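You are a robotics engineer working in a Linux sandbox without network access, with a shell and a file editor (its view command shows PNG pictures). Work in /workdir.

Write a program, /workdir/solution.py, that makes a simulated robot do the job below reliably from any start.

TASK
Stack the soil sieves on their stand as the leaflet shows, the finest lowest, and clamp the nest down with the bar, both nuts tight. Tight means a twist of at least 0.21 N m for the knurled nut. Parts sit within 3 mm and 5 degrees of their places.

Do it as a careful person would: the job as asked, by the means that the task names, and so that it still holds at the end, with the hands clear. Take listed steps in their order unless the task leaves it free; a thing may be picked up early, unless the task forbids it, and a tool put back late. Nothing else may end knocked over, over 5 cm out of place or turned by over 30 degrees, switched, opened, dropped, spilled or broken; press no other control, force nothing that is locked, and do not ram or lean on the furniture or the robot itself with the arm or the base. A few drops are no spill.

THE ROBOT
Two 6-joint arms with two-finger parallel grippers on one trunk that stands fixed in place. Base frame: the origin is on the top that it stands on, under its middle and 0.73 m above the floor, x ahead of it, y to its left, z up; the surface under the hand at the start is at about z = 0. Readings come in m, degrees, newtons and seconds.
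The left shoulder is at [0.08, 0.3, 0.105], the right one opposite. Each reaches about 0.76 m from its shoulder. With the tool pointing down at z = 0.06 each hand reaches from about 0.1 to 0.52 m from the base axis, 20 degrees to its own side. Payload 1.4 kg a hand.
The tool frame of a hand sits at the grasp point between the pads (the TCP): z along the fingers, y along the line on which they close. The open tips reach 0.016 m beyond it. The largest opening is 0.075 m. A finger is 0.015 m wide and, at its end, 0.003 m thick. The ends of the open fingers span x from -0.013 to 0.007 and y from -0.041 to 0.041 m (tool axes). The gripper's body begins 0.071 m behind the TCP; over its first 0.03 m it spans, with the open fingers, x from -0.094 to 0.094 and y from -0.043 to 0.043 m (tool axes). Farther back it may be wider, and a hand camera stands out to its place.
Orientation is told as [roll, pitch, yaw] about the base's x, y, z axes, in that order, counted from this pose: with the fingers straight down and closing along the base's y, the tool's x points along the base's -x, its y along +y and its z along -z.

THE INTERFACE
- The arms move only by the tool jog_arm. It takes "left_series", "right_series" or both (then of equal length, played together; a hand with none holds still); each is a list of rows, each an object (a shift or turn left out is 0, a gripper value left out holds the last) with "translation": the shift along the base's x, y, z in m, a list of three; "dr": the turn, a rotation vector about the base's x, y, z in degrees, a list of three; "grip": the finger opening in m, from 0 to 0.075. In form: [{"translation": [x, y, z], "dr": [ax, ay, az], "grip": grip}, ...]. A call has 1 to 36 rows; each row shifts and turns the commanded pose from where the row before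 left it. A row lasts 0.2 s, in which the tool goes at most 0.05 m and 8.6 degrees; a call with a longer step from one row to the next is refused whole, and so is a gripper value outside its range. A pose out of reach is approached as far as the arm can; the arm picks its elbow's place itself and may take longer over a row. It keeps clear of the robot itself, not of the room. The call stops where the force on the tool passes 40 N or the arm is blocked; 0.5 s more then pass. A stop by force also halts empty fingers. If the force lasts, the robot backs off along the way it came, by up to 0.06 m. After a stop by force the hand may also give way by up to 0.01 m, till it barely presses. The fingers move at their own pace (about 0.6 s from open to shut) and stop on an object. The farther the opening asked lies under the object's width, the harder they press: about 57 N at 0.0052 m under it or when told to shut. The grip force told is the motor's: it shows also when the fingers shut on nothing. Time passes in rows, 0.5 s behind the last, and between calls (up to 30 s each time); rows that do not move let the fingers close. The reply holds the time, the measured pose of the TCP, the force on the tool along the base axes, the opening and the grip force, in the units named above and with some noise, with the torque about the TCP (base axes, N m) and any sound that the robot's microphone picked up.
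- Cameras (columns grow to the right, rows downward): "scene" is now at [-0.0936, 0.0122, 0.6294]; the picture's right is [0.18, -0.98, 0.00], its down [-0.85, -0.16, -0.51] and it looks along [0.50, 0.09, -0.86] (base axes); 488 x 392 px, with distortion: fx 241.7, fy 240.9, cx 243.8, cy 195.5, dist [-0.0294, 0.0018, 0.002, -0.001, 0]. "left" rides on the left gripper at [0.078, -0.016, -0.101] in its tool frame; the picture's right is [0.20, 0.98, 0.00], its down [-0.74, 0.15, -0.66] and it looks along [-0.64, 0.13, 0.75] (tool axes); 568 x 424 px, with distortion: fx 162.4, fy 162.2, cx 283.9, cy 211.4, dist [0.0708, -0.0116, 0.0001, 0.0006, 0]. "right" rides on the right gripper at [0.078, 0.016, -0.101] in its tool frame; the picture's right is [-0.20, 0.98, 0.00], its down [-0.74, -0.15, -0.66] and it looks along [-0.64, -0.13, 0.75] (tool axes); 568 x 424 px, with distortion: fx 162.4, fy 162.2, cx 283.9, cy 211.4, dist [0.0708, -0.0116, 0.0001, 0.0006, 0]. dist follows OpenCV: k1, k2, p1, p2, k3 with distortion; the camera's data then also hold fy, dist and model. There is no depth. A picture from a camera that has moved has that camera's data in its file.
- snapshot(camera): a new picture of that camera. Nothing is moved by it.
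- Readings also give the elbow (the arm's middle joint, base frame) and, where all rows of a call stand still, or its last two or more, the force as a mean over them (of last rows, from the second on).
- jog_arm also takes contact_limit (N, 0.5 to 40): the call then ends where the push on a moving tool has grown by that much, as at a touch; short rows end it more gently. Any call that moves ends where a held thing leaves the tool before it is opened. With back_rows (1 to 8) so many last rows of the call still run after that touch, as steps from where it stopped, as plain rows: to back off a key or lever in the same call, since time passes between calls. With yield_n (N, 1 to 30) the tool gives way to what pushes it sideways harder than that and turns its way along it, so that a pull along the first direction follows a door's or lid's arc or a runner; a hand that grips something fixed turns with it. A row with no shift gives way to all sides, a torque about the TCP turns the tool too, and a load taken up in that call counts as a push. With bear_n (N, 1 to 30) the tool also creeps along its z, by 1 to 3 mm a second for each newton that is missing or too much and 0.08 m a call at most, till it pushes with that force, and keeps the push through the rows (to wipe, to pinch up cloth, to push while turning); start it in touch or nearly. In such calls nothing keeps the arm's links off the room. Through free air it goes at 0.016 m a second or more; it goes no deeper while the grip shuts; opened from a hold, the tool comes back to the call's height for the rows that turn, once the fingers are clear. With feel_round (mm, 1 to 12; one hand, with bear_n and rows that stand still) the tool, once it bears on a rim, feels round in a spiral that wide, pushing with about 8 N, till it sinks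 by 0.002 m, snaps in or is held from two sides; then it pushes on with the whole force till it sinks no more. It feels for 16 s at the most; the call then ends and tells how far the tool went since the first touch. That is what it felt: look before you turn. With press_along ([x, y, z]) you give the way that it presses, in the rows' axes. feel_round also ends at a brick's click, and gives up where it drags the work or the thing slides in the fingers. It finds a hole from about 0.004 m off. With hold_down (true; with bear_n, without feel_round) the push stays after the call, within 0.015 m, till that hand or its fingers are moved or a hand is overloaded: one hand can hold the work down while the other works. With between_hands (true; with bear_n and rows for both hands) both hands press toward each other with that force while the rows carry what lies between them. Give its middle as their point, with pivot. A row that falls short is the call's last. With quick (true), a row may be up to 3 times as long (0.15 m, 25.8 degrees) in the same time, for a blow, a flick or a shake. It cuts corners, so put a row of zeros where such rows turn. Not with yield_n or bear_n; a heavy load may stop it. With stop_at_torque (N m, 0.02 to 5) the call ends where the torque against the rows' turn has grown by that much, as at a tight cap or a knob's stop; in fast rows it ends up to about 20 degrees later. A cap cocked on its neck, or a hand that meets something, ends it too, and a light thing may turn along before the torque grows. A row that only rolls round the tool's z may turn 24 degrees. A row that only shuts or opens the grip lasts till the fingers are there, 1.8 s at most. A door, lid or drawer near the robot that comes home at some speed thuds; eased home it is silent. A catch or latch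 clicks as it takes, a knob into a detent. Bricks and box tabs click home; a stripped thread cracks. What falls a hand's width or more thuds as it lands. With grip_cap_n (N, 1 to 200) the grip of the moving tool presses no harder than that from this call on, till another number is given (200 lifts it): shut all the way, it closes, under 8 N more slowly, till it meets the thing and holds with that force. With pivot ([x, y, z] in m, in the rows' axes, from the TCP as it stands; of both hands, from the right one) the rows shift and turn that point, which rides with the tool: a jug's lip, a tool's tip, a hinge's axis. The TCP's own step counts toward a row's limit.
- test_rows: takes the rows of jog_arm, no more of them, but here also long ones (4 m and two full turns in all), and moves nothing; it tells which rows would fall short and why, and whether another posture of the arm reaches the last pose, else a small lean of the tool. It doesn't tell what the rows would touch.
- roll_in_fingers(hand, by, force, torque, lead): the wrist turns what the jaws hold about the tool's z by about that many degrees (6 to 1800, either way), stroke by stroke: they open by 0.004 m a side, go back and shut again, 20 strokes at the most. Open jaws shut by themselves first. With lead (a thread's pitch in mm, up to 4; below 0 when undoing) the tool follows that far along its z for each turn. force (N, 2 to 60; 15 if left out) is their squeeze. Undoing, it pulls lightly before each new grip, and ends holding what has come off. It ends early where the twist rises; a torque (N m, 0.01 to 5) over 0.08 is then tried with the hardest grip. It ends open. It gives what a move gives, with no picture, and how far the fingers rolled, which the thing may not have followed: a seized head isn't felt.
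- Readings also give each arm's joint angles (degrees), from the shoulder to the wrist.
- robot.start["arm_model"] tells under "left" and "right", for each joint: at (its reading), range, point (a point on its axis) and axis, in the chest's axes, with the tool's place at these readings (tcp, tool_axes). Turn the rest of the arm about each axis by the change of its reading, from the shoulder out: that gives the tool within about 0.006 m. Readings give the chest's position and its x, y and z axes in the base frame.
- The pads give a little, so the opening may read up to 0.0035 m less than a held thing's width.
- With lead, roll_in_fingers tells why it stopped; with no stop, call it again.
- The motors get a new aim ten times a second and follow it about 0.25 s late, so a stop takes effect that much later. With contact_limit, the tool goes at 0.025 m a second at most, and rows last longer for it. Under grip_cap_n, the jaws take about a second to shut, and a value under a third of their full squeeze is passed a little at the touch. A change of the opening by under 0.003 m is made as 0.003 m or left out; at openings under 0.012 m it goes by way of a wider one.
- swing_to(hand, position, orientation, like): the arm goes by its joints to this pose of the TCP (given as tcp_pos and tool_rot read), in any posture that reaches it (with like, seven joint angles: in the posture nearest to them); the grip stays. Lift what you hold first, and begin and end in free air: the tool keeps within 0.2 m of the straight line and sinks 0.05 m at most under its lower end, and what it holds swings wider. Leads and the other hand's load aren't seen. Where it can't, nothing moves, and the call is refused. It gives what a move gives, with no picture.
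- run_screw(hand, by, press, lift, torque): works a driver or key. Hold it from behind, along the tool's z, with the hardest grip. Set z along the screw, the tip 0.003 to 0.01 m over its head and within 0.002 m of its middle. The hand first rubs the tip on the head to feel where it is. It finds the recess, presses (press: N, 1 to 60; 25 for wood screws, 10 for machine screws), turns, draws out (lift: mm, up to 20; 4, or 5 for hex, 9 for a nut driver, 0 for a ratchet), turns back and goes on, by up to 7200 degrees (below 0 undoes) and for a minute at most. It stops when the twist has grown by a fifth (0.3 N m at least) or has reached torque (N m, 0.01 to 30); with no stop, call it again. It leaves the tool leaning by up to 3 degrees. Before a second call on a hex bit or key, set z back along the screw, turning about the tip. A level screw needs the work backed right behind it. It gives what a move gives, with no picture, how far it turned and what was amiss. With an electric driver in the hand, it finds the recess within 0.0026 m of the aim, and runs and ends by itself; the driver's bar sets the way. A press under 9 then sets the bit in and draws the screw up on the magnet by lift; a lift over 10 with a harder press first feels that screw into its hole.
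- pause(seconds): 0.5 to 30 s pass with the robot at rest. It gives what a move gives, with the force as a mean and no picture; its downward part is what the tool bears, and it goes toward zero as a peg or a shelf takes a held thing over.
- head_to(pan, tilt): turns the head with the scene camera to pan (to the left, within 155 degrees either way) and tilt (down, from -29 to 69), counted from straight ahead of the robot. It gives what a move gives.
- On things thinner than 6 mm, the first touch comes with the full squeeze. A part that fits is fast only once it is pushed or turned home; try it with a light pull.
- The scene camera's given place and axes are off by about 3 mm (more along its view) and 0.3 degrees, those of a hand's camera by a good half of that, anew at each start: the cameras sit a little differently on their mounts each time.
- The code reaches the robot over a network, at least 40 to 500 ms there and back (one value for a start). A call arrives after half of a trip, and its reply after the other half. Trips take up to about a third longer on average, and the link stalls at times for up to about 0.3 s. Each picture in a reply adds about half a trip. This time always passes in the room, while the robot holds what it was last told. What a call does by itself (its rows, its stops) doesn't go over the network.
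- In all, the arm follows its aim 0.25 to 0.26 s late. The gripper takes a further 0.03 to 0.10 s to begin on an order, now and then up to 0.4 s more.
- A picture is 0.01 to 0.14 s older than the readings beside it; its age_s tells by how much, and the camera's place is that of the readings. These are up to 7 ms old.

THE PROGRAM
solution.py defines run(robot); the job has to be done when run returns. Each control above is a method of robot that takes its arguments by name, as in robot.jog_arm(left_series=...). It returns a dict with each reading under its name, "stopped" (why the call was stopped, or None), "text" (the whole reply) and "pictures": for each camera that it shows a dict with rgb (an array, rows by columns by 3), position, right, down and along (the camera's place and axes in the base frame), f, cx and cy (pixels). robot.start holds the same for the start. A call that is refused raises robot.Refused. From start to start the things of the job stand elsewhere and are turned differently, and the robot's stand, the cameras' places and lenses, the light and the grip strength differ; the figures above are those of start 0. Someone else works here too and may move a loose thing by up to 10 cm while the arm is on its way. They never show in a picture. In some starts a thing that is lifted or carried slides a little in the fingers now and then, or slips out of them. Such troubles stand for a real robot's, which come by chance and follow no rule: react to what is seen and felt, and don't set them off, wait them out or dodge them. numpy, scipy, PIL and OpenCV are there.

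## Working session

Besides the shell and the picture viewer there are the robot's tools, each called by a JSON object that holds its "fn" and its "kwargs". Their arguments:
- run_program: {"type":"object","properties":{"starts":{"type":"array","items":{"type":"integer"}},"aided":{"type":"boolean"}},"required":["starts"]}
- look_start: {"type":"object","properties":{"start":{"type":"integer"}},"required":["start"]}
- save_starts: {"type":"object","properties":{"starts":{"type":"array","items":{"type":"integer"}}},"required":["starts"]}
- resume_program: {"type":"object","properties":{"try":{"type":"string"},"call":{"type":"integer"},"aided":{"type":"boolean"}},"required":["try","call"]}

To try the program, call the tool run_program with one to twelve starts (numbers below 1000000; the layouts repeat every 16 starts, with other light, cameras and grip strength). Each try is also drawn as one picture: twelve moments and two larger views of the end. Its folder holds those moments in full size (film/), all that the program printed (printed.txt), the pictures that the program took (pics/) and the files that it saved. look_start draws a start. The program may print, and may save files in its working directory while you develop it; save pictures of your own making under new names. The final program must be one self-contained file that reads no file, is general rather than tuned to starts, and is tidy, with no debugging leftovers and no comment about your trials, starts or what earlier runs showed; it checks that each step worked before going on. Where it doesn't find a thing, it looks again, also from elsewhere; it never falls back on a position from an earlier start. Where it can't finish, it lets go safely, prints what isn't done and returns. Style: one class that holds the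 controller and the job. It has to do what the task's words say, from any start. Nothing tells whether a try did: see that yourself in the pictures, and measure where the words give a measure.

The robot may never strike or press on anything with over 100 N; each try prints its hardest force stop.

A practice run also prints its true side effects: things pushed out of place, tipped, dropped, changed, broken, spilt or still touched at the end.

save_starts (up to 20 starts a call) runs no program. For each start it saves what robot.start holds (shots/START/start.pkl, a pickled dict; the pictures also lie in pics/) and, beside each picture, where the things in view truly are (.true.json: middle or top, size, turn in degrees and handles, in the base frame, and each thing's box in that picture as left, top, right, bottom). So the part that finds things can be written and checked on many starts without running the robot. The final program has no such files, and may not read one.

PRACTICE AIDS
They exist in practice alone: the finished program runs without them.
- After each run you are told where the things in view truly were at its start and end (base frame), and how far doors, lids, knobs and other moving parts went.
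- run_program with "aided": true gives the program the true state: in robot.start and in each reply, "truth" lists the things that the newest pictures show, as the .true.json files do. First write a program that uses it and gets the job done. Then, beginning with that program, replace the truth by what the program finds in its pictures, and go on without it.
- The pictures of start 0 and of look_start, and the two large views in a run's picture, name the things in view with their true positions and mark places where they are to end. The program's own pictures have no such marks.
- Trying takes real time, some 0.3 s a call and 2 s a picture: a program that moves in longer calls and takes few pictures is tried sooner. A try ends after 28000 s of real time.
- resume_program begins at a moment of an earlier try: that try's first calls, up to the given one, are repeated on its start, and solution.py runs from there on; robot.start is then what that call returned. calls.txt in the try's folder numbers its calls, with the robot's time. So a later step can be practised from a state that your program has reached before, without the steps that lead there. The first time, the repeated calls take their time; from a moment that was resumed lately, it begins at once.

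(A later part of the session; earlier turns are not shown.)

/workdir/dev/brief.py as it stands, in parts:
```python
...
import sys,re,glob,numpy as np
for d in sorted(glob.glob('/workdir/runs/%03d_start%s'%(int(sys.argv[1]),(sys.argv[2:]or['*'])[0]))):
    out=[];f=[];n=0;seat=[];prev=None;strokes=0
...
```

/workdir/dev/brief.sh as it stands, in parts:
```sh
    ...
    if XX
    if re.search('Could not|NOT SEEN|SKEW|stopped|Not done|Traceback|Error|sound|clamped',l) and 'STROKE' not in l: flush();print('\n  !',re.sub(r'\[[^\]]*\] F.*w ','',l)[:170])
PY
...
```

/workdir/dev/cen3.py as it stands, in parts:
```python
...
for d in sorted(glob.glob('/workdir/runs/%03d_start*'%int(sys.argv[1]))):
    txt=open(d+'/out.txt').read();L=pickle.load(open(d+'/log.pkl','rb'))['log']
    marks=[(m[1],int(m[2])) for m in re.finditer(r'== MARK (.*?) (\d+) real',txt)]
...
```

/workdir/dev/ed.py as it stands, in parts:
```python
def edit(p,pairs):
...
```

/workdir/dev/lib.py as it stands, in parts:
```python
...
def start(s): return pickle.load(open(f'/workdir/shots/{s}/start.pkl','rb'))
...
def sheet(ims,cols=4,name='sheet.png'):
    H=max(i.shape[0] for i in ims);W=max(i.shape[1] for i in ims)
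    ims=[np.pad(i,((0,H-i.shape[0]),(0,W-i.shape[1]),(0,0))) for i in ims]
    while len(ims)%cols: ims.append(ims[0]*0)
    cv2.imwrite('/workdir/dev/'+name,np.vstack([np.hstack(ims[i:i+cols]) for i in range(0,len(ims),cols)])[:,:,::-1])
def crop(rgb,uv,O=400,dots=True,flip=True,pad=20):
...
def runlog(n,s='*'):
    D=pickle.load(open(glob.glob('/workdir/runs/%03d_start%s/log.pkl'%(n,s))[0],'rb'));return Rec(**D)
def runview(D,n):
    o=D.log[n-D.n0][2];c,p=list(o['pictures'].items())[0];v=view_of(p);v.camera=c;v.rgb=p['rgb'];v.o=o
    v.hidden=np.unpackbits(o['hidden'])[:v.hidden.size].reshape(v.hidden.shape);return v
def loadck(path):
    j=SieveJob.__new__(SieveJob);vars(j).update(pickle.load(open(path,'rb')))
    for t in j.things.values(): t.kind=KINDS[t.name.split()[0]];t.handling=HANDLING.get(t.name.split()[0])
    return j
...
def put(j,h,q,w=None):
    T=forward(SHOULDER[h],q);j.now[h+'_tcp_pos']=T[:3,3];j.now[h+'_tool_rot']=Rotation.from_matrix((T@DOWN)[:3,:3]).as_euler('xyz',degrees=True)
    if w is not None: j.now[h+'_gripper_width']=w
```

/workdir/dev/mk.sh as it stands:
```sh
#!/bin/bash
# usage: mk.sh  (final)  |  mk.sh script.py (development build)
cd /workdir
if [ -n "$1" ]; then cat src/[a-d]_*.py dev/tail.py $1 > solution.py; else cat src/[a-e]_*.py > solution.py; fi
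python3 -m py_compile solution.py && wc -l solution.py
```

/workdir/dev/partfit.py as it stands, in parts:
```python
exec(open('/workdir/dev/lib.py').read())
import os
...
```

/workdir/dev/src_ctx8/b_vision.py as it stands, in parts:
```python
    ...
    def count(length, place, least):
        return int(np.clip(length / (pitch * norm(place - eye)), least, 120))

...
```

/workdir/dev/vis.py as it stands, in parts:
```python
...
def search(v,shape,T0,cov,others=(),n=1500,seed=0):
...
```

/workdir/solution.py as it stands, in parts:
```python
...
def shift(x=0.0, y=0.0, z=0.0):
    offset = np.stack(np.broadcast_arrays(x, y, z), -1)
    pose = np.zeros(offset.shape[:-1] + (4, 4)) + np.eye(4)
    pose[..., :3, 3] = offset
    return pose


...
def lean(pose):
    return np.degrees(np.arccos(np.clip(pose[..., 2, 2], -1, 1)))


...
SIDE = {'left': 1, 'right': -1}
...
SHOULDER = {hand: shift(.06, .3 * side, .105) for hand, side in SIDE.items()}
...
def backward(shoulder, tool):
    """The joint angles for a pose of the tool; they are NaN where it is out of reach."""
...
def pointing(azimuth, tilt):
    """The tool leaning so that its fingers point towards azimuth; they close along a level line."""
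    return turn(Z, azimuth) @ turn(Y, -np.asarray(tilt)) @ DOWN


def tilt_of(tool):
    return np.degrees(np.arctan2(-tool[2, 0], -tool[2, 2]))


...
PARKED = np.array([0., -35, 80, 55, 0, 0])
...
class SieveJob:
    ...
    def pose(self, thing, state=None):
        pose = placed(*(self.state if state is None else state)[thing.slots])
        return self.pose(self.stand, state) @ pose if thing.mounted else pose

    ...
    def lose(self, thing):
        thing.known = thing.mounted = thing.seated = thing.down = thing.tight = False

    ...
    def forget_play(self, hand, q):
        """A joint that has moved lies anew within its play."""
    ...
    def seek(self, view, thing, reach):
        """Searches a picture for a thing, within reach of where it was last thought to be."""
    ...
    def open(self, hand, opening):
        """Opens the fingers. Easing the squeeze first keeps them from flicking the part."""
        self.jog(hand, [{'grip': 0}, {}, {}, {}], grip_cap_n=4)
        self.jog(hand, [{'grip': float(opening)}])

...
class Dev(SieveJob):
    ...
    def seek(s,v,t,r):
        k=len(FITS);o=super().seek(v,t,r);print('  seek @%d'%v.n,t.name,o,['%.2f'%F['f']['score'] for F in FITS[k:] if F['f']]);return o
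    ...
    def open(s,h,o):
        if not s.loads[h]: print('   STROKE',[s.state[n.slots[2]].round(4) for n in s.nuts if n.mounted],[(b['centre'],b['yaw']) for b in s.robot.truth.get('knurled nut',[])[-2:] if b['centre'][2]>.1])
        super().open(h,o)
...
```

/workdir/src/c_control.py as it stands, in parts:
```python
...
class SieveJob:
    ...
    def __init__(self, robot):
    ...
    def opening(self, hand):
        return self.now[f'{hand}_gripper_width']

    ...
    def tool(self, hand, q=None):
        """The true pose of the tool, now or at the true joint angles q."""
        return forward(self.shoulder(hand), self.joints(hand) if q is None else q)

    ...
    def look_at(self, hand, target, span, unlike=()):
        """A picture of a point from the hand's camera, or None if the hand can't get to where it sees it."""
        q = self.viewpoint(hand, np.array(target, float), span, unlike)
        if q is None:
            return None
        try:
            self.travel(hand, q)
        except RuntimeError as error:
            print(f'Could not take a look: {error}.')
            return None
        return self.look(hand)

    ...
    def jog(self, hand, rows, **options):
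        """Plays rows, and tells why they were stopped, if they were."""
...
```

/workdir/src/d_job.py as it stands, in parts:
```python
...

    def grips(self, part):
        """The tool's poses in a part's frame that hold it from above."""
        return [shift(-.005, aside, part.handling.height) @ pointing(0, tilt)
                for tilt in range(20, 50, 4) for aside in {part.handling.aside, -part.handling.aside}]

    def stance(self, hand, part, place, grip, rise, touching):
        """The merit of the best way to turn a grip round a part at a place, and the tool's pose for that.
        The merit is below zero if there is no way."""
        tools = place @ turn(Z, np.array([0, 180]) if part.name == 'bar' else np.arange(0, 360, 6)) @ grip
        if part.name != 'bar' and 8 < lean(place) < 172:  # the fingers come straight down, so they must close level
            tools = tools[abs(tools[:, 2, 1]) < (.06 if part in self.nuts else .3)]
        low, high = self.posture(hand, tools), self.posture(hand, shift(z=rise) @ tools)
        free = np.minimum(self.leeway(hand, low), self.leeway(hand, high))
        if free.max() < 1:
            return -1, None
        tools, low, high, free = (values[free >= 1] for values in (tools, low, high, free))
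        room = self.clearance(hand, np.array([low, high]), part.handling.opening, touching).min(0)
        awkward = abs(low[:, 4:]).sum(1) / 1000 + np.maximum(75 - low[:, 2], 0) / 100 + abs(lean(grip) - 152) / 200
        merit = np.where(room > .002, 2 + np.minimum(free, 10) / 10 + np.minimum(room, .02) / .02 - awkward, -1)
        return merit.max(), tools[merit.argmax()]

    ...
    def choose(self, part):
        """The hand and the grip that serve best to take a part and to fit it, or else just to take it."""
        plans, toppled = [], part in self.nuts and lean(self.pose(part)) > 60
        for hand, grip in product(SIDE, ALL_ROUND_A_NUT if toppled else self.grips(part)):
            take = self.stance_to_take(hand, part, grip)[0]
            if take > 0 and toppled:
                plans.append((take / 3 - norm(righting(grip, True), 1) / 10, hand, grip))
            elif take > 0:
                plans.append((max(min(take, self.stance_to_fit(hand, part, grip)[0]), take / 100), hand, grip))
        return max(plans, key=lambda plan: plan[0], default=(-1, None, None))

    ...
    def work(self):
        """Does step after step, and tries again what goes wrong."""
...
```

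```bash
cd /workdir; cat > /tmp/e.py <<'E'
import sys;sys.path.insert(0,'/workdir/dev')
from ed import edit
edit('src/d_job.py',[
(("    def grips(self, part):","    def stance(self"),'''    def grips(self, part, least=20):
        """The tool's poses in a part's frame that hold it from above, with at least so much tilt."""
        return [shift(np.interp(tilt, (-28, 20), (.002, -.005)), aside, part.handling.height) @ pointing(0, tilt)
                for tilt in range(least, 50, 4) for aside in {part.handling.aside, -part.handling.aside}]

'''),
("ALL_ROUND_A_NUT if toppled else self.grips(part)):","ALL_ROUND_A_NUT if toppled else self.grips(part, -28 if part.fallen else 20)):"),
])
E
python3 /tmp/e.py; dev/mk.sh; awk 'length>120' solution.py
cat > dev/t.py <<'E'
exec(open('/workdir/dev/lib.py').read())
for s,ck,name,ns in ((55,88,'blue',(94,96,106)),(58,113,'green',(119,130,135)),(60,74,'blue',(80,90,95))):
    D=runlog(35,s)
    for n in ns:
        j=loadck('/workdir/runs/035_start%d/ck_%d.pkl'%(s,ck));t=j.things[name];j.loads=dict.fromkeys(SIDE);t.fallen=True;j.lose(t)
        v=runview(D,n);v.q=backward(SHOULDER[v.camera],v.pose@inv(j.mounts[v.camera]));j.forget_play(v.camera,v.q)
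        tr={55:(.225,.248),58:(.347,-.065),60:(.344,.157)}[s];j.state[t.slots[:2]]=np.add(tr,(.02,.01))
        t0=time.time();r=j.seek(v,t,.08);P=j.pose(t);print(s,n,r,'%.0fs'%(time.time()-t0),(P@shift(z=.0175))[:3,3],'lean %.0f'%lean(P),P[:2,2],flush=True)
        if r:
            for h in SIDE: put(j,h,PARKED)
            m,h,g=j.choose(t);print('   ',m,h,g is not None and tilt_of(g))
E
OMP_NUM_THREADS=1 python3 dev/t.py
```

```text
1611 solution.py
55 94 True 6s [0.2295 0.2497 0.043 ] lean 40 [-0.198  0.607]
    3.8813052997655277 left 32.00000000000001
55 96 True 9s [0.228  0.2494 0.0431] lean 40 [-0.1974  0.6081]
    3.8684665089556627 left 32.00000000000001
55 106 True 7s [0.2307 0.2491 0.0423] lean 40 [-0.2083  0.6067]
    3.879770281590444 left 28.00000000000001
58 119 False 9s [ 0.367  -0.055   0.0175] lean 0 [0. 0.]
58 130 False 9s [ 0.367  -0.055   0.0175] lean 0 [0. 0.]
58 135 True 9s [ 0.3465 -0.0676  0.0501] lean 60 [-0.1169 -0.8548]
    3.5320556939061145 right 24.000000000000007
60 80 False 6s [0.364  0.167  0.0175] lean 0 [0. 0.]
60 90 True 7s [0.3444 0.1633 0.0405] lean 36 [0.0023 0.5864]
    3.9119707868561555 left 28.00000000000001
60 95 False 8s [0.364  0.167  0.0175] lean 0 [0. 0.]
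```

```bash
cd /workdir; cat > dev/s6.py <<'E'
def chaos(j,p,seed):
    rng=np.random.default_rng(seed);jog=j.jog;count=Counter()
    def wild(hand,rows,**k):
        load=j.loads[hand]
        if load and sys._getframe(2).f_code.co_name=='travel' and sys._getframe(3).f_code.co_name=='hover' and len(rows)>8:
          n=load.thing.name;most,rate=(3,1) if 'nut' in n else (1,.6) if n in('lid','bar') else (1,.2) if n in('blue','green') else (0,0)
          if count[n]<most and rng.random()<rate:
            count[n]+=1;i=int(rng.integers(0,len(rows)-3));w=j.opening(hand)
            print('DROP',n,'row',i,'of',len(rows))
            rows=[dict(r) for r in rows];rows[i]['grip']=min(w+.012,.075);rows=rows[:i+3];jog(hand,rows,**k);print('   dropped near',j.tool(hand)[:3,3])
            jog(hand,[{'grip':0}]);return 'the held thing left the tool'
        return jog(hand,rows,**k)
    j.jog=wild
    mark=j.mark
    def mk(tag):
        del j.jog,j.mark;mark(tag);j.jog=wild;j.mark=mk
    j.mark=mk
def script(j,p):
    j.__init__(p);chaos(j,p,int(abs(p.start['left_tcp_pos'][0]*1e4+p.start['right_tcp_pos'][2]*1e6)))
    j.until='run down nut 2';j.work()
E
dev/mk.sh dev/s6.py
```

```text
1707 solution.py
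```

{"fn": "run_program", "kwargs": {"starts": [48,49,50,51,52,53,54,55,56,57,58,61], "aided": true}}

```text
start 48: the program ran to its end; ended at 1755 s after 617 calls; force stops 0; side effects: none; picture: runs/038_start48/film.png
truly, at the start (base frame, m): sieve stand middle [0.378, 0.066, 0.096], turned 110.0 degrees; sieve pan middle [0.417, -0.164, 0.015], turned -86.0 degrees; blue sieve middle [0.183, 0.515, 0.018], turned -82.0 degrees; green sieve middle [0.264, -0.362, 0.018], turned 160.0 degrees; yellow sieve middle [0.407, 0.345, 0.018], turned -102.0 degrees; red sieve middle [0.18, -0.127, 0.018], turned -139.0 degrees; sieve lid middle [0.156, 0.194, 0.017], turned 94.0 degrees; clamp bar middle [0.501, 0.517, 0.008], turned -153.0 degrees; knurled nut middle [0.623, -0.271, 0.01], turned -139.0 degrees; knurled nut middle [0.386, -0.397, 0.01], turned -16.0 degrees; soil bag packet middle [0.64, -0.4, 0.025], turned -86.0 degrees; sieve leaflet middle [0.624, 0.101, 0.133], turned -90.0 degrees
truly, at the end (base frame, m): sieve stand middle [0.378, 0.066, 0.096], turned 110.0 degrees; sieve pan middle [0.377, 0.065, 0.033], turned -67.0 degrees; blue sieve middle [0.378, 0.065, 0.059], turned 159.0 degrees; green sieve middle [0.377, 0.065, 0.087], turned -145.0 degrees; yellow sieve middle [0.376, 0.065, 0.115], turned -140.0 degrees; red sieve middle [0.376, 0.065, 0.143], turned -100.0 degrees; sieve lid middle [0.376, 0.064, 0.169], turned 63.0 degrees; clamp bar middle [0.378, 0.065, 0.172], turned 110.0 degrees; knurled nut middle [0.623, -0.271, 0.01], turned -139.0 degrees; knurled nut middle [0.153, -0.001, 0.016], turned -163.0 degrees
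real 3864 s, 617 calls

start 49: the program ran to its end; ended at 1545 s after 556 calls; force stops 0; side effects: sn nut1 on the floor; picture: runs/038_start49/film.png
truly, at the start (base frame, m): sieve stand middle [0.384, -0.078, 0.096], turned 99.0 degrees; sieve pan middle [0.43, -0.332, 0.015], turned -105.0 degrees; blue sieve middle [0.465, 0.389, 0.018], turned 46.0 degrees; green sieve middle [0.245, -0.514, 0.018], turned 92.0 degrees; yellow sieve middle [0.473, 0.174, 0.018], turned -111.0 degrees; red sieve middle [0.246, -0.3, 0.018], turned 92.0 degrees; sieve lid middle [0.124, -0.074, 0.017], turned -95.0 degrees; clamp bar middle [0.21, 0.127, 0.008], turned -177.0 degrees; knurled nut middle [0.414, -0.539, 0.01], turned 101.0 degrees; knurled nut middle [0.45, -0.453, 0.01], turned 92.0 degrees; sieve leaflet middle [0.619, -0.144, 0.133], turned -91.0 degrees; soil bag packet middle [0.64, -0.6, 0.025], turned -86.0 degrees
truly, at the end (base frame, m): sieve stand middle [0.384, -0.078, 0.096], turned 99.0 degrees; sieve pan middle [0.385, -0.077, 0.033], turned -7.0 degrees; blue sieve middle [0.386, -0.078, 0.059], turned -26.0 degrees; green sieve middle [0.387, -0.078, 0.087], turned -134.0 degrees; yellow sieve middle [0.386, -0.078, 0.115], turned -149.0 degrees; red sieve middle [0.385, -0.077, 0.143], turned 154.0 degrees; sieve lid middle [0.384, -0.078, 0.169], turned -121.0 degrees; clamp bar middle [0.385, -0.078, 0.172], turned 99.0 degrees; knurled nut middle [0.459, -0.469, 0.01], turned 91.0 degrees
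real 3297 s, 556 calls

start 50: the program ran to its end; ended at 1522 s after 571 calls; force stops 1, the hardest at 40 N; side effects: none; picture: runs/038_start50/film.png
truly, at the start (base frame, m): sieve stand middle [0.28, -0.013, 0.096], turned -176.0 degrees; sieve pan middle [0.416, -0.244, 0.015], turned -87.0 degrees; blue sieve middle [0.287, 0.361, 0.018], turned -77.0 degrees; green sieve middle [0.403, -0.509, 0.018], turned -119.0 degrees; yellow sieve middle [0.396, 0.222, 0.018], turned -90.0 degrees; red sieve middle [0.19, -0.219, 0.018], turned -102.0 degrees; sieve lid middle [0.225, 0.152, 0.017], turned -81.0 degrees; clamp bar middle [0.525, 0.39, 0.008], turned -161.0 degrees; knurled nut middle [0.328, -0.373, 0.01], turned 149.0 degrees; knurled nut middle [0.532, -0.209, 0.01], turned 11.0 degrees; sieve leaflet middle [0.611, 0.068, 0.133], turned -90.0 degrees; soil bag packet middle [0.64, -0.5, 0.025], turned -86.0 degrees
truly, at the end (base frame, m): sieve stand middle [0.28, -0.013, 0.096], turned -176.0 degrees; sieve pan middle [0.281, -0.013, 0.033], turned -63.0 degrees; blue sieve middle [0.281, -0.013, 0.059], turned -83.0 degrees; green sieve middle [0.282, -0.014, 0.087], turned -59.0 degrees; yellow sieve middle [0.281, -0.014, 0.115], turned -118.0 degrees; red sieve middle [0.28, -0.013, 0.143], turned -82.0 degrees; sieve lid middle [0.28, -0.012, 0.169], turned -106.0 degrees; clamp bar middle [0.281, -0.013, 0.172], turned -176.0 degrees; knurled nut middle [0.27, -0.053, 0.174], turned 66.0 degrees; knurled nut middle [0.532, -0.209, 0.01], turned 11.0 degrees
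real 3385 s, 571 calls

start 51: the program ran to its end; ended at 1769 s after 438 calls; force stops 0; side effects: none; picture: runs/038_start51/film.png
truly, at the start (base frame, m): sieve stand middle [0.248, -0.031, 0.096], turned 9.0 degrees; sieve pan middle [0.407, -0.205, 0.015], turned -7.0 degrees; blue sieve middle [0.252, 0.295, 0.018], turned -147.0 degrees; green sieve middle [0.24, -0.359, 0.018], turned -7.0 degrees; yellow sieve middle [0.42, 0.145, 0.018], turned 67.0 degrees; red sieve middle [0.156, -0.201, 0.018], turned 7.0 degrees; sieve lid middle [0.18, 0.133, 0.017], turned 23.0 degrees; clamp bar middle [0.579, 0.342, 0.008], turned -148.0 degrees; knurled nut middle [0.301, -0.487, 0.01], turned 52.0 degrees; knurled nut middle [0.392, -0.301, 0.01], turned -9.0 degrees; soil bag packet middle [0.64, -0.5, 0.025], turned -86.0 degrees; sieve leaflet middle [0.613, -0.03, 0.133], turned -89.0 degrees
truly, at the end (base frame, m): sieve stand middle [0.248, -0.031, 0.096], turned 9.0 degrees; sieve pan middle [0.249, -0.033, 0.033], turned -2.0 degrees; blue sieve middle [0.248, -0.033, 0.059], turned -146.0 degrees; green sieve middle [0.249, -0.032, 0.087], turned -4.0 degrees; yellow sieve middle [0.249, -0.032, 0.115], turned 58.0 degrees; red sieve middle [0.249, -0.033, 0.143], turned 28.0 degrees; sieve lid middle [0.14, 0.187, 0.019], turned 40.0 degrees; clamp bar middle [0.579, 0.342, 0.008], turned -148.0 degrees; knurled nut middle [0.301, -0.487, 0.01], turned 52.0 degrees; knurled nut middle [0.392, -0.301, 0.01], turned -9.0 degrees
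real 4437 s, 438 calls

start 52: the program ran to its end; ended at 1472 s after 705 calls; force stops 0; side effects: none; picture: runs/038_start52/film.png
truly, at the start (base frame, m): sieve stand middle [0.357, -0.117, 0.096], turned 11.0 degrees; sieve pan middle [0.614, -0.427, 0.015], turned 154.0 degrees; blue sieve middle [0.215, 0.238, 0.018], turned -92.0 degrees; green sieve middle [0.16, -0.44, 0.018], turned 81.0 degrees; yellow sieve middle [0.432, 0.094, 0.018], turned 100.0 degrees; red sieve middle [0.334, -0.305, 0.018], turned -141.0 degrees; sieve lid middle [0.257, 0.084, 0.017], turned 145.0 degrees; clamp bar middle [0.531, 0.288, 0.008], turned -29.0 degrees; knurled nut middle [0.289, -0.466, 0.01], turned -65.0 degrees; knurled nut middle [0.354, -0.527, 0.01], turned 152.0 degrees; sieve leaflet middle [0.611, -0.03, 0.133], turned -90.0 degrees; soil bag packet middle [0.64, -0.6, 0.025], turned -86.0 degrees
truly, at the end (base frame, m): 
real 2958 s, 705 calls

start 53: the program ran to its end; ended at 1167 s after 445 calls; force stops 0; side effects: none; picture: runs/038_start53/film.png
truly, at the start (base frame, m): sieve stand middle [0.296, 0.039, 0.096], turned -17.0 degrees; sieve pan middle [0.423, -0.318, 0.015], turned -96.0 degrees; blue sieve middle [0.255, 0.407, 0.018], turned -90.0 degrees; green sieve middle [0.254, -0.317, 0.018], turned -178.0 degrees; yellow sieve middle [0.419, 0.225, 0.018], turned -81.0 degrees; red sieve middle [0.183, -0.133, 0.018], turned 18.0 degrees; sieve lid middle [0.249, 0.219, 0.017], turned -90.0 degrees; clamp bar middle [0.406, 0.534, 0.008], turned 9.0 degrees; knurled nut middle [0.534, -0.45, 0.01], turned -95.0 degrees; soil bag packet middle [0.64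, -0.45, 0.025], turned -86.0 degrees; sieve leaflet middle [0.611, -0.029, 0.133], turned -91.0 degrees
truly, at the end (base frame, m): sieve stand middle [0.296, 0.039, 0.096], turned -17.0 degrees; sieve pan middle [0.297, 0.04, 0.033], turned -95.0 degrees; blue sieve middle [0.298, 0.039, 0.059], turned -131.0 degrees; green sieve middle [0.297, 0.039, 0.087], turned 142.0 degrees; yellow sieve middle [0.296, 0.039, 0.115], turned -116.0 degrees; red sieve middle [0.296, 0.039, 0.143], turned 41.0 degrees; sieve lid middle [0.295, 0.038, 0.169], turned -137.0 degrees; clamp bar middle [0.296, 0.039, 0.172], turned -17.0 degrees; knurled nut middle [0.534, -0.45, 0.01], turned -95.0 degrees
real 2932 s, 445 calls

start 54: the program ran to its end; ended at 856 s after 409 calls; force stops 0; side effects: none; picture: runs/038_start54/film.png
truly, at the start (base frame, m): sieve stand middle [0.39, -0.018, 0.096], turned 90.0 degrees; sieve pan middle [0.437, -0.53, 0.015], turned -44.0 degrees; blue sieve middle [0.219, 0.348, 0.018], turned -92.0 degrees; green sieve middle [0.228, -0.372, 0.018], turned 120.0 degrees; yellow sieve middle [0.391, 0.159, 0.018], turned -87.0 degrees; red sieve middle [0.273, -0.199, 0.018], turned -73.0 degrees; sieve lid middle [0.251, 0.214, 0.017], turned -168.0 degrees; clamp bar middle [0.47, 0.364, 0.008], turned 87.0 degrees; knurled nut middle [0.499, -0.35, 0.01], turned -76.0 degrees; knurled nut middle [0.434, -0.36, 0.01], turned 94.0 degrees; sieve leaflet middle [0.624, -0.056, 0.133], turned -90.0 degrees; soil bag packet middle [0.64, -0.5, 0.025], turned -86.0 degrees
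truly, at the end (base frame, m): sieve stand middle [0.39, -0.018, 0.096], turned 90.0 degrees; sieve pan middle [0.39, -0.017, 0.033], turned 45.0 degrees; blue sieve middle [0.39, -0.018, 0.059], turned 139.0 degrees; green sieve middle [0.39, -0.018, 0.087], turned -138.0 degrees; yellow sieve middle [0.391, -0.018, 0.115], turned -86.0 degrees; red sieve middle [0.391, -0.018, 0.143], turned -49.0 degrees; sieve lid middle [0.391, -0.018, 0.169], turned 164.0 degrees; clamp bar middle [0.389, -0.018, 0.172], turned -90.0 degrees; knurled nut middle [0.499, -0.35, 0.01], turned -76.0 degrees; knurled nut middle [0.424, -0.391, 0.01], turned -178.0 degrees
real 1944 s, 409 calls

start 55: the program ran to its end; ended at 1427 s after 500 calls; force stops 0; side effects: sn nut0 on the floor; picture: runs/038_start55/film.png
truly, at the start (base frame, m): sieve stand middle [0.247, 0.179, 0.096], turned 17.0 degrees; sieve pan middle [0.406, -0.02, 0.015], turned -12.0 degrees; blue sieve middle [0.381, 0.58, 0.018], turned -28.0 degrees; green sieve middle [0.171, -0.161, 0.018], turned -98.0 degrees; yellow sieve middle [0.422, 0.411, 0.018], turned -82.0 degrees; red sieve middle [0.157, -0.01, 0.018], turned 40.0 degrees; sieve lid middle [0.281, 0.38, 0.017], turned -108.0 degrees; clamp bar middle [0.586, 0.594, 0.008], turned 130.0 degrees; knurled nut middle [0.368, -0.137, 0.01], turned -99.0 degrees; knurled nut middle [0.607, -0.157, 0.01], turned -112.0 degrees; soil bag packet middle [0.64, -0.3, 0.025], turned -86.0 degrees; sieve leaflet middle [0.604, 0.096, 0.133], turned -93.0 degrees
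truly, at the end (base frame, m): sieve stand middle [0.247, 0.179, 0.096], turned 17.0 degrees; sieve pan middle [0.248, 0.179, 0.033], turned -18.0 degrees; blue sieve middle [0.248, 0.18, 0.059], turned -66.0 degrees; green sieve middle [0.247, 0.179, 0.087], turned -15.0 degrees; yellow sieve middle [0.248, 0.179, 0.115], turned -127.0 degrees; red sieve middle [0.248, 0.179, 0.143], turned 80.0 degrees; sieve lid middle [0.248, 0.179, 0.169], turned 169.0 degrees; clamp bar middle [0.248, 0.18, 0.172], turned -163.0 degrees; knurled nut middle [-0.129, 0.115, -0.72], turned -66.0 degrees; knurled nut middle [0.607, -0.157, 0.01], turned -112.0 degrees
real 3300 s, 500 calls

start 56: the program ran to its end; ended at 1485 s after 708 calls; force stops 0; side effects: none; picture: runs/038_start56/film.png
truly, at the start (base frame, m): sieve stand middle [0.264, 0.003, 0.096], turned 168.0 degrees; sieve pan middle [0.437, -0.199, 0.015], turned -71.0 degrees; blue sieve middle [0.34, 0.426, 0.018], turned -95.0 degrees; green sieve middle [0.218, -0.363, 0.018], turned 23.0 degrees; yellow sieve middle [0.375, 0.227, 0.018], turned -71.0 degrees; red sieve middle [0.216, -0.171, 0.018], turned -146.0 degrees; sieve lid middle [0.215, 0.197, 0.017], turned -85.0 degrees; clamp bar middle [0.59, 0.326, 0.008], turned 59.0 degrees; knurled nut middle [0.412, -0.418, 0.01], turned -125.0 degrees; knurled nut middle [0.383, -0.522, 0.01], turned -45.0 degrees; soil bag packet middle [0.64, -0.5, 0.025], turned -86.0 degrees; sieve leaflet middle [0.62, -0.039, 0.133], turned -90.0 degrees
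truly, at the end (base frame, m): sieve stand middle [0.264, 0.002, 0.096], turned 168.0 degrees; sieve pan middle [0.265, 0.002, 0.033], turned -95.0 degrees; blue sieve middle [0.265, 0.001, 0.059], turned 179.0 degrees; green sieve middle [0.266, 0.001, 0.087], turned 0.0 degrees; yellow sieve middle [0.265, 0.001, 0.115], turned -113.0 degrees; red sieve middle [0.264, 0.002, 0.143], turned -140.0 degrees; sieve lid middle [0.264, 0.002, 0.169], turned -126.0 degrees; clamp bar middle [0.265, 0.001, 0.172], turned -12.0 degrees; knurled nut middle [0.188, 0.019, 0.197], turned 17.0 degrees; knurled nut middle [0.341, -0.014, 0.191], turned -31.0 degrees
real 3032 s, 708 calls

start 57: the program ran to its end; ended at 2225 s after 866 calls; force stops 1, the hardest at 40 N; side effects: sn nut1 on the floor; picture: runs/038_start57/film.png
truly, at the start (base frame, m): sieve stand middle [0.376, -0.019, 0.096], turned 9.0 degrees; sieve pan middle [0.427, -0.19, 0.015], turned -80.0 degrees; blue sieve middle [0.299, 0.362, 0.018], turned -133.0 degrees; green sieve middle [0.279, -0.448, 0.018], turned -28.0 degrees; yellow sieve middle [0.437, 0.134, 0.018], turned 89.0 degrees; red sieve middle [0.22, -0.229, 0.018], turned 70.0 degrees; sieve lid middle [0.153, 0.022, 0.017], turned 15.0 degrees; clamp bar middle [0.508, 0.307, 0.008], turned 177.0 degrees; knurled nut middle [0.511, -0.329, 0.01], turned 77.0 degrees; knurled nut middle [0.546, -0.258, 0.01], turned 133.0 degrees; soil bag packet middle [0.64, -0.5, 0.025], turned -86.0 degrees; sieve leaflet middle [0.617, -0.004, 0.133], turned -91.0 degrees
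truly, at the end (base frame, m): sieve stand middle [0.376, -0.019, 0.096], turned 9.0 degrees; sieve pan middle [0.378, -0.019, 0.033], turned -59.0 degrees; blue sieve middle [0.378, -0.019, 0.059], turned -127.0 degrees; green sieve middle [0.377, -0.019, 0.087], turned 43.0 degrees; yellow sieve middle [0.378, -0.019, 0.114], turned 79.0 degrees; red sieve middle [0.379, -0.019, 0.142], turned 109.0 degrees; sieve lid middle [0.378, -0.018, 0.169], turned -26.0 degrees; clamp bar middle [0.377, -0.019, 0.172], turned -171.0 degrees; knurled nut middle [0.453, -0.007, 0.19], turned 133.0 degrees
real 4172 s, 866 calls

start 58: the program ran to its end; ended at 1315 s after 483 calls; force stops 0; side effects: sn nut0 on the floor; picture: runs/038_start58/film.png
truly, at the start (base frame, m): sieve stand middle [0.358, 0.014, 0.096], turned -18.0 degrees; sieve pan middle [0.43, -0.172, 0.015], turned -88.0 degrees; blue sieve middle [0.319, 0.347, 0.018], turned -88.0 degrees; green sieve middle [0.225, -0.43, 0.018], turned -20.0 degrees; yellow sieve middle [0.443, 0.207, 0.018], turned -84.0 degrees; red sieve middle [0.29, -0.229, 0.018], turned 175.0 degrees; sieve lid middle [0.292, 0.18, 0.017], turned -94.0 degrees; clamp bar middle [0.526, 0.444, 0.008], turned -25.0 degrees; knurled nut middle [0.138, -0.077, 0.01], turned 147.0 degrees; knurled nut middle [0.445, -0.384, 0.01], turned -12.0 degrees; soil bag packet middle [0.64, -0.5, 0.025], turned -86.0 degrees; sieve leaflet middle [0.612, 0.011, 0.133], turned -89.0 degrees
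truly, at the end (base frame, m): sieve stand middle [0.358, 0.014, 0.096], turned -18.0 degrees; sieve pan middle [0.358, 0.014, 0.033], turned -112.0 degrees; blue sieve middle [0.358, 0.014, 0.059], turned -137.0 degrees; green sieve middle [0.358, 0.015, 0.087], turned 22.0 degrees; yellow sieve middle [0.359, 0.015, 0.115], turned -117.0 degrees; red sieve middle [0.359, 0.015, 0.143], turned -180.0 degrees; sieve lid middle [0.359, 0.014, 0.169], turned -113.0 degrees; clamp bar middle [0.357, 0.015, 0.172], turned -18.0 degrees; knurled nut middle [-0.139, -0.641, -0.717], turned 0.0 degrees; knurled nut middle [0.445, -0.384, 0.01], turned -12.0 degrees
real 3182 s, 483 calls

start 61: the program ran to its end; ended at 2336 s after 494 calls; force stops 0; side effects: none; picture: runs/038_start61/film.png
truly, at the start (base frame, m): sieve stand middle [0.315, 0.048, 0.096], turned 87.0 degrees; sieve pan middle [0.426, -0.147, 0.015], turned 90.0 degrees; blue sieve middle [0.341, 0.431, 0.018], turned 95.0 degrees; green sieve middle [0.273, -0.333, 0.018], turned 13.0 degrees; yellow sieve middle [0.422, 0.228, 0.018], turned -87.0 degrees; red sieve middle [0.272, -0.161, 0.018], turned 112.0 degrees; sieve lid middle [0.249, 0.258, 0.017], turned -125.0 degrees; clamp bar middle [0.533, 0.461, 0.008], turned -176.0 degrees; knurled nut middle [0.386, -0.274, 0.01], turned -84.0 degrees; knurled nut middle [0.405, -0.396, 0.01], turned -21.0 degrees; soil bag packet middle [0.64, -0.4, 0.025], turned -86.0 degrees; sieve leaflet middle [0.621, 0.076, 0.133], turned -91.0 degrees
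truly, at the end (base frame, m): sieve stand middle [0.315, 0.048, 0.096], turned 87.0 degrees; sieve pan middle [0.316, 0.048, 0.033], turned 145.0 degrees; blue sieve middle [0.316, 0.048, 0.059], turned -48.0 degrees; green sieve middle [0.316, 0.048, 0.087], turned 117.0 degrees; yellow sieve middle [0.316, 0.047, 0.115], turned -125.0 degrees; red sieve middle [0.315, 0.047, 0.143], turned 134.0 degrees; sieve lid middle [0.148, 0.222, 0.019], turned -59.0 degrees; clamp bar middle [0.533, 0.461, 0.008], turned -176.0 degrees; knurled nut middle [0.386, -0.274, 0.01], turned -84.0 degrees; knurled nut middle [0.405, -0.396, 0.01], turned -21.0 degrees
real 5294 s, 494 calls
```

```bash
cd /workdir; cat > dev/drops.py <<'E'
# drops.py run : what became of each dropped part
import sys,re,glob
for d in sorted(glob.glob('/workdir/runs/%03d_start%s'%(int(sys.argv[1]),(sys.argv[2:]+['*'])[0]))):
    print('####',d[14:]);cur=None;last=None;k=0
    def flush():
        global last,k
        if last: print('    !',last,'x%d'%k if k>1 else '')
        last,k=None,0
    for l in open(d+'/out.txt'):
        l=l.rstrip()
        if l.startswith('DROP'): flush();cur=l.split()[1];print(l,end=' ');first=True
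        elif 'dropped near' in l: print([round(float(x),2) for x in l.strip()[14:-1].split()],end=' ')
        elif l.startswith('== MARK failed'): n=l.split()[3]
        elif l.startswith('   ALL') and cur and first:
            first=False;A=eval(l[6:]);key={'pan':'sieve ','lid':'sieve ','bar':'clamp','nut':'knurl'}.get(cur,cur[:3])
            print('->',[(c,t) for n,c,t in A if n.startswith(key) and c[2] not in(.096,.033)])
        elif 'Could not' in l and 'left the tool' not in l:
            m=l.split(': ',1)[1][:80]
            if m!=last: flush()
            last=m;k+=1
        elif 'MARK next' in l and cur: flush();print('    done',re.sub(r' real.*','',l[13:]));cur=None
        elif re.search('Not done|Traceback|Error',l): flush();print(l[:40])
E
python3 dev/drops.py 38 | cut -c1-170
```

```text
#### 038_start48
DROP blue row 3 of 33 [0.28, 0.35, 0.08] -> [([0.244, 0.436, 0.018], 0)]
    done fit the green 103
DROP green row 26 of 31 [0.32, 0.04, 0.13] -> [([0.303, -0.072, 0.018], 0)]
    done fit the yellow 150
DROP lid row 4 of 21 [0.24, 0.15, 0.13] -> [([0.214, 0.17, 0.017], 0)]
    done fit the bar 251
DROP bar row 22 of 27 [0.39, 0.09, 0.22] -> [([0.462, 0.112, 0.008], 180)]
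    ! the bar is out of reach. x2
    done put on nut 1 480
DROP nut 1 row 18 of 25 [0.39, 0.1, 0.22] -> [([0.623, -0.271, 0.01], 0), ([0.509, 0.42, 0.016], 90)]
DROP nut 1 row 2 of 17 [0.3, 0.3, 0.08] -> [([0.623, -0.271, 0.01], 0), ([0.313, 0.344, 0.01], 180)]
    ! the nut 1 was not where it had been. x7
Not done: put on nut 1, run down nut 1, 
#### 038_start49
DROP green row 27 of 31 [0.34, -0.08, 0.12] -> [([0.281, -0.12, 0.027], 13)]
    done fit the yellow 137
    ! the bar was not where it had been. 
DROP bar row 13 of 25 [0.24, -0.12, 0.19] -> [([0.189, -0.075, 0.008], 0)]
    ! the left arm was stopped: row 18 (row 18: joint 4 at its end (1 is at the should 
    done put on nut 1 274
DROP nut 1 row 3 of 20 [0.47, -0.37, 0.12] -> [([0.459, -0.469, 0.01], 0), ([0.455, -0.415, 0.01], 0)]
DROP nut 1 row 16 of 32 [0.39, -0.26, 0.18] -> [([0.459, -0.469, 0.01], 0), ([0.247, -0.354, 0.016], 90)]
DROP nut 1 row 9 of 47 [0.28, -0.32, 0.12] -> [([0.459, -0.469, 0.01], 0), ([-0.355, -0.546, -0.676], 113)]
    ! the nut 1 is out of reach. 
    ! the nut 1 was not where it had been. 
    ! the nut 1 is not to be found. 
    ! the nut 1 was not where it had been. x4
Not done: put on nut 1, run down nut 1, 
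#### 038_start50
    ! the pan is out of reach. 
DROP blue row 4 of 20 [0.34, 0.26, 0.11] -> [([0.343, 0.269, 0.036], 28)]
    done fit the green 111
DROP lid row 2 of 16 [0.21, 0.1, 0.17] -> [([0.231, 0.146, 0.017], 0)]
    done fit the bar 242
DROP bar row 14 of 21 [0.28, 0.04, 0.24] -> [([0.314, 0.113, 0.008], 0)]
    done put on nut 1 294
DROP nut 1 row 7 of 28 [0.4, -0.2, 0.13] -> [([0.313, -0.318, 0.016], 90), ([0.532, -0.209, 0.01], 0)]
    ! the nut 1 is not seen in the fingers. 
    ! the nut 1 is out of reach. 
    ! the nut 1 was not where it had been. 
DROP nut 1 row 3 of 24 [0.4, -0.18, 0.15] -> [([0.412, -0.253, 0.01], 0), ([0.532, -0.209, 0.01], 0)]
DROP nut 1 row 16 of 21 [0.22, -0.03, 0.22] -> [([0.27, -0.053, 0.174], 0), ([0.532, -0.209, 0.01], 0)]
    ! the nut 1 is not to be found. x2
    ! the nut 1 is out of reach. 
    ! the nut 1 was not where it had been. 
Not done: put on nut 1, run down nut 1, 
#### 038_start51
    ! the blue was not where it had been. x2
DROP lid row 8 of 14 [0.24, -0.02, 0.22] -> [([0.166, 0.133, 0.019], 151)]
    ! the lid was not where it had been. x4
    ! the lid is not to be found. x3
    ! the lid is out of reach. x2
Not done: fit the lid, fit the bar, put 
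#### 038_start52
DROP lid row 6 of 17 [0.33, -0.06, 0.23] -> [([0.319, -0.014, 0.026], 12)]
    done fit the bar 216
DROP nut 1 row 8 of 25 [0.39, -0.26, 0.17] -> [([0.289, -0.466, 0.01], 0), ([0.28, -0.37, 0.01], 180)]
    ! the nut 1 was not where it had been. 
DROP nut 1 row 2 of 16 [0.35, 0.01, 0.15] -> [([0.372, 0.047, 0.01], 0)]
DROP nut 1 row 3 of 14 [0.29, -0.02, 0.16] -> [([0.289, -0.466, 0.01], 0), ([0.293, 0.053, 0.01], 180)]
    done run down nut 1 440
DROP nut 2 row 1 of 26 [0.36, -0.37, 0.11] -> [([0.295, -0.465, 0.01], 0), ([0.433, -0.102, 0.19], 0)]
DROP nut 2 row 1 of 23 [0.33, -0.41, 0.11] -> [([0.378, -0.428, 0.01], 180), ([0.433, -0.102, 0.19], 0)]
DROP nut 2 row 6 of 13 [0.22, -0.14, 0.23] -> []
    ! the right arm was stopped: stopped in row 21 (right hand): the arm was blocked ( 
    ! the right arm was stopped: row 22 (row 22: the arm would meet the robot's body;  
    ! the right arm was stopped: row 21 (row 21: the arm would meet the robot's body;  
    ! the right arm was stopped: row 1 (row 1: the arm would meet the robot's body; sh x2
    ! the right arm was stopped: row 21 (row 21: the arm would meet the robot's body;  
    ! the right arm was stopped: row 1 (row 1: the arm would meet the robot's body; sh 
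Not done: put on nut 2, run down nut 2, 
#### 038_start53
DROP bar row 3 of 23 [0.42, 0.42, 0.07] -> [([0.418, 0.5, 0.008], 0)]
    done put on nut 1 244
DROP nut 1 row 23 of 35 [0.26, -0.05, 0.21] -> [([0.07, -0.463, 0.016], 90), ([0.534, -0.45, 0.01], 0)]
    ! the nut 1 is out of reach. 
    ! the nut 1 was not where it had been. 
    ! the nut 1 is not to be found. 
    ! the nut 1 was not where it had been. 
    ! the nut 1 is out of reach. 
    ! the nut 1 was not where it had been. x4
Not done: put on nut 1, run down nut 1, 
#### 038_start54
    ! the pan was not where it had been. 
DROP green row 22 of 34 [0.24, -0.09, 0.12] -> [([0.269, -0.129, 0.037], 29)]
    done fit the yellow 147
DROP lid row 4 of 15 [0.29, 0.05, 0.2] -> [([0.282, 0.069, 0.026], 12)]
    done fit the bar 253
DROP bar row 23 of 35 [0.43, 0.12, 0.21] -> [([0.446, 0.137, 0.008], 0)]
    ! the left arm was stopped: row 2 (row 2: joint 4 at its end (1 is at the shoulder 
    done put on nut 1 304
DROP nut 1 row 13 of 17 [0.39, -0.1, 0.22] -> [([0.499, -0.35, 0.01], 0), ([0.424, -0.391, 0.01], 180)]
    ! the nut 1 was not where it had been. x9
Not done: put on nut 1, run down nut 1, 
#### 038_start55
DROP lid row 4 of 19 [0.24, 0.3, 0.21] -> [([0.272, 0.332, 0.017], 0)]
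    done fit the bar 203
DROP bar row 12 of 28 [0.44, 0.16, 0.17] -> [([0.446, 0.208, 0.008], 0)]
    done put on nut 1 272
DROP nut 1 row 7 of 21 [0.36, 0.07, 0.17] -> [([-0.049, -0.238, 0.016], 90), ([0.607, -0.157, 0.01], 0)]
    ! the right arm was stopped: stopped in row 18 (right hand): the arm was blocked;  
    ! the nut 1 is not to be found. 
    ! the nut 1 was not where it had been. 
    ! the nut 1 is not to be found. 
    ! the nut 1 is out of reach. x6
Not done: put on nut 1, run down nut 1, 
#### 038_start56
    ! the pan was not where it had been. 
DROP blue row 6 of 19 [0.37, 0.25, 0.12] -> [([0.382, 0.289, 0.037], 30)]
    done fit the green 119
DROP lid row 12 of 17 [0.27, 0.0, 0.22] -> [([0.215, 0.289, 0.017], 0)]
    done fit the bar 245
DROP nut 1 row 0 of 29 [0.44, -0.46, 0.09] -> [([0.412, -0.418, 0.01], 0), ([0.374, -0.504, 0.016], 90)]
DROP nut 1 row 1 of 25 [0.27, -0.29, 0.12] -> [([0.412, -0.418, 0.01], 0), ([0.243, -0.329, 0.01], 0)]
DROP nut 1 row 10 of 31 [0.37, -0.17, 0.17] -> [([0.412, -0.418, 0.01], 0), ([0.265, -0.378, 0.016], 90)]
    done run down nut 1 419
DROP nut 2 row 10 of 26 [0.36, -0.12, 0.19] -> [([0.446, -0.419, 0.01], 180), ([0.341, -0.014, 0.191], 0)]
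    ! the nut 2 was not where it had been. x2
    ! the fingers met something over the nut 2. 
DROP nut 2 row 12 of 16 [0.19, 0.02, 0.22] -> [([0.241, 0.302, 0.016], 90)]
DROP nut 2 row 9 of 49 [0.23, 0.46, 0.09] -> [([0.198, 0.477, 0.01], 180), ([0.341, -0.014, 0.191], 0)]
    ! the nut 2 was not where it had been. x2
    done run down nut 2 708
#### 038_start57
DROP lid row 9 of 19 [0.33, 0.06, 0.2] -> [([0.293, 0.093, 0.017], 0)]
    done fit the bar 214
DROP nut 1 row 3 of 23 [0.5, -0.2, 0.13] -> []
    ! the nut 1 was not where it had been. x3
DROP nut 1 row 4 of 27 [0.26, 0.24, 0.07] -> [([0.257, 0.281, 0.01], 180), ([0.546, -0.258, 0.01], 0)]
    ! the left arm was stopped: stopped in row 6 (left hand): the force on the tool pa 
    ! the nut 1 was not where it had been. 
DROP nut 1 row 21 of 32 [0.38, -0.16, 0.2] -> [([0.464, -0.177, 0.01], 180), ([0.546, -0.258, 0.01], 0)]
    done run down nut 1 425
DROP nut 2 row 3 of 18 [0.46, -0.18, 0.14] -> [([0.453, -0.007, 0.19], 0), ([0.51, -0.232, 0.01], 0)]
DROP nut 2 row 6 of 16 [0.37, -0.13, 0.19] -> [([0.453, -0.007, 0.19], 0), ([0.406, -0.389, 0.016], 90)]
DROP nut 2 row 22 of 38 [0.35, -0.11, 0.18] -> [([0.453, -0.007, 0.19], 0), ([0.37, -0.69, -0.664], 38)]
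    ! the nut 2 is not to be found. 
    ! the nut 2 was not where it had been. x3
    ! the nut 2 is not to be found. x2
    ! the nut 2 was not where it had been. 
Not done: put on nut 2, run down nut 2, 
#### 038_start58
    ! the green was not where it had been. 
DROP lid row 3 of 14 [0.36, 0.14, 0.21] -> [([0.352, 0.176, 0.017], 0)]
    done fit the bar 212
DROP bar row 3 of 20 [0.47, 0.3, 0.15] -> [([0.518, 0.371, 0.008], 0)]
    done put on nut 1 272
DROP nut 1 row 10 of 18 [0.27, 0.02, 0.22] -> [([0.082, 0.069, 0.01], 0), ([0.445, -0.384, 0.01], 0)]
DROP nut 1 row 16 of 29 [0.2, 0.0, 0.19] -> [([-0.133, -0.661, -0.714], 57), ([0.445, -0.384, 0.01], 0)]
    ! the nut 1 was not where it had been. 
    ! the nut 1 is out of reach. 
    ! the nut 1 was not where it had been. 
    ! the nut 1 is not to be found. 
    ! the nut 1 is out of reach. 
    ! the nut 1 is not to be found. 
    ! the nut 1 was not where it had been. x2
Not done: put on nut 1, run down nut 1, 
#### 038_start61
DROP blue row 21 of 25 [0.27, 0.04, 0.09] -> [([0.214, 0.081, 0.028], 14)]
    done fit the green 96
DROP lid row 14 of 20 [0.28, 0.06, 0.21] -> [([0.147, 0.221, 0.019], 151)]
    ! the lid was not where it had been. 
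    ! the lid is not to be found. 
    ! the lid is out of reach. 
    ! the lid is not to be found. 
    ! the lid is out of reach. 
    ! the lid is not to be found. 
    ! the lid was not where it had been. 
    ! the lid is out of reach. 
    ! the lid is not to be found. 
Not done: fit the lid, fit the bar, put 
```

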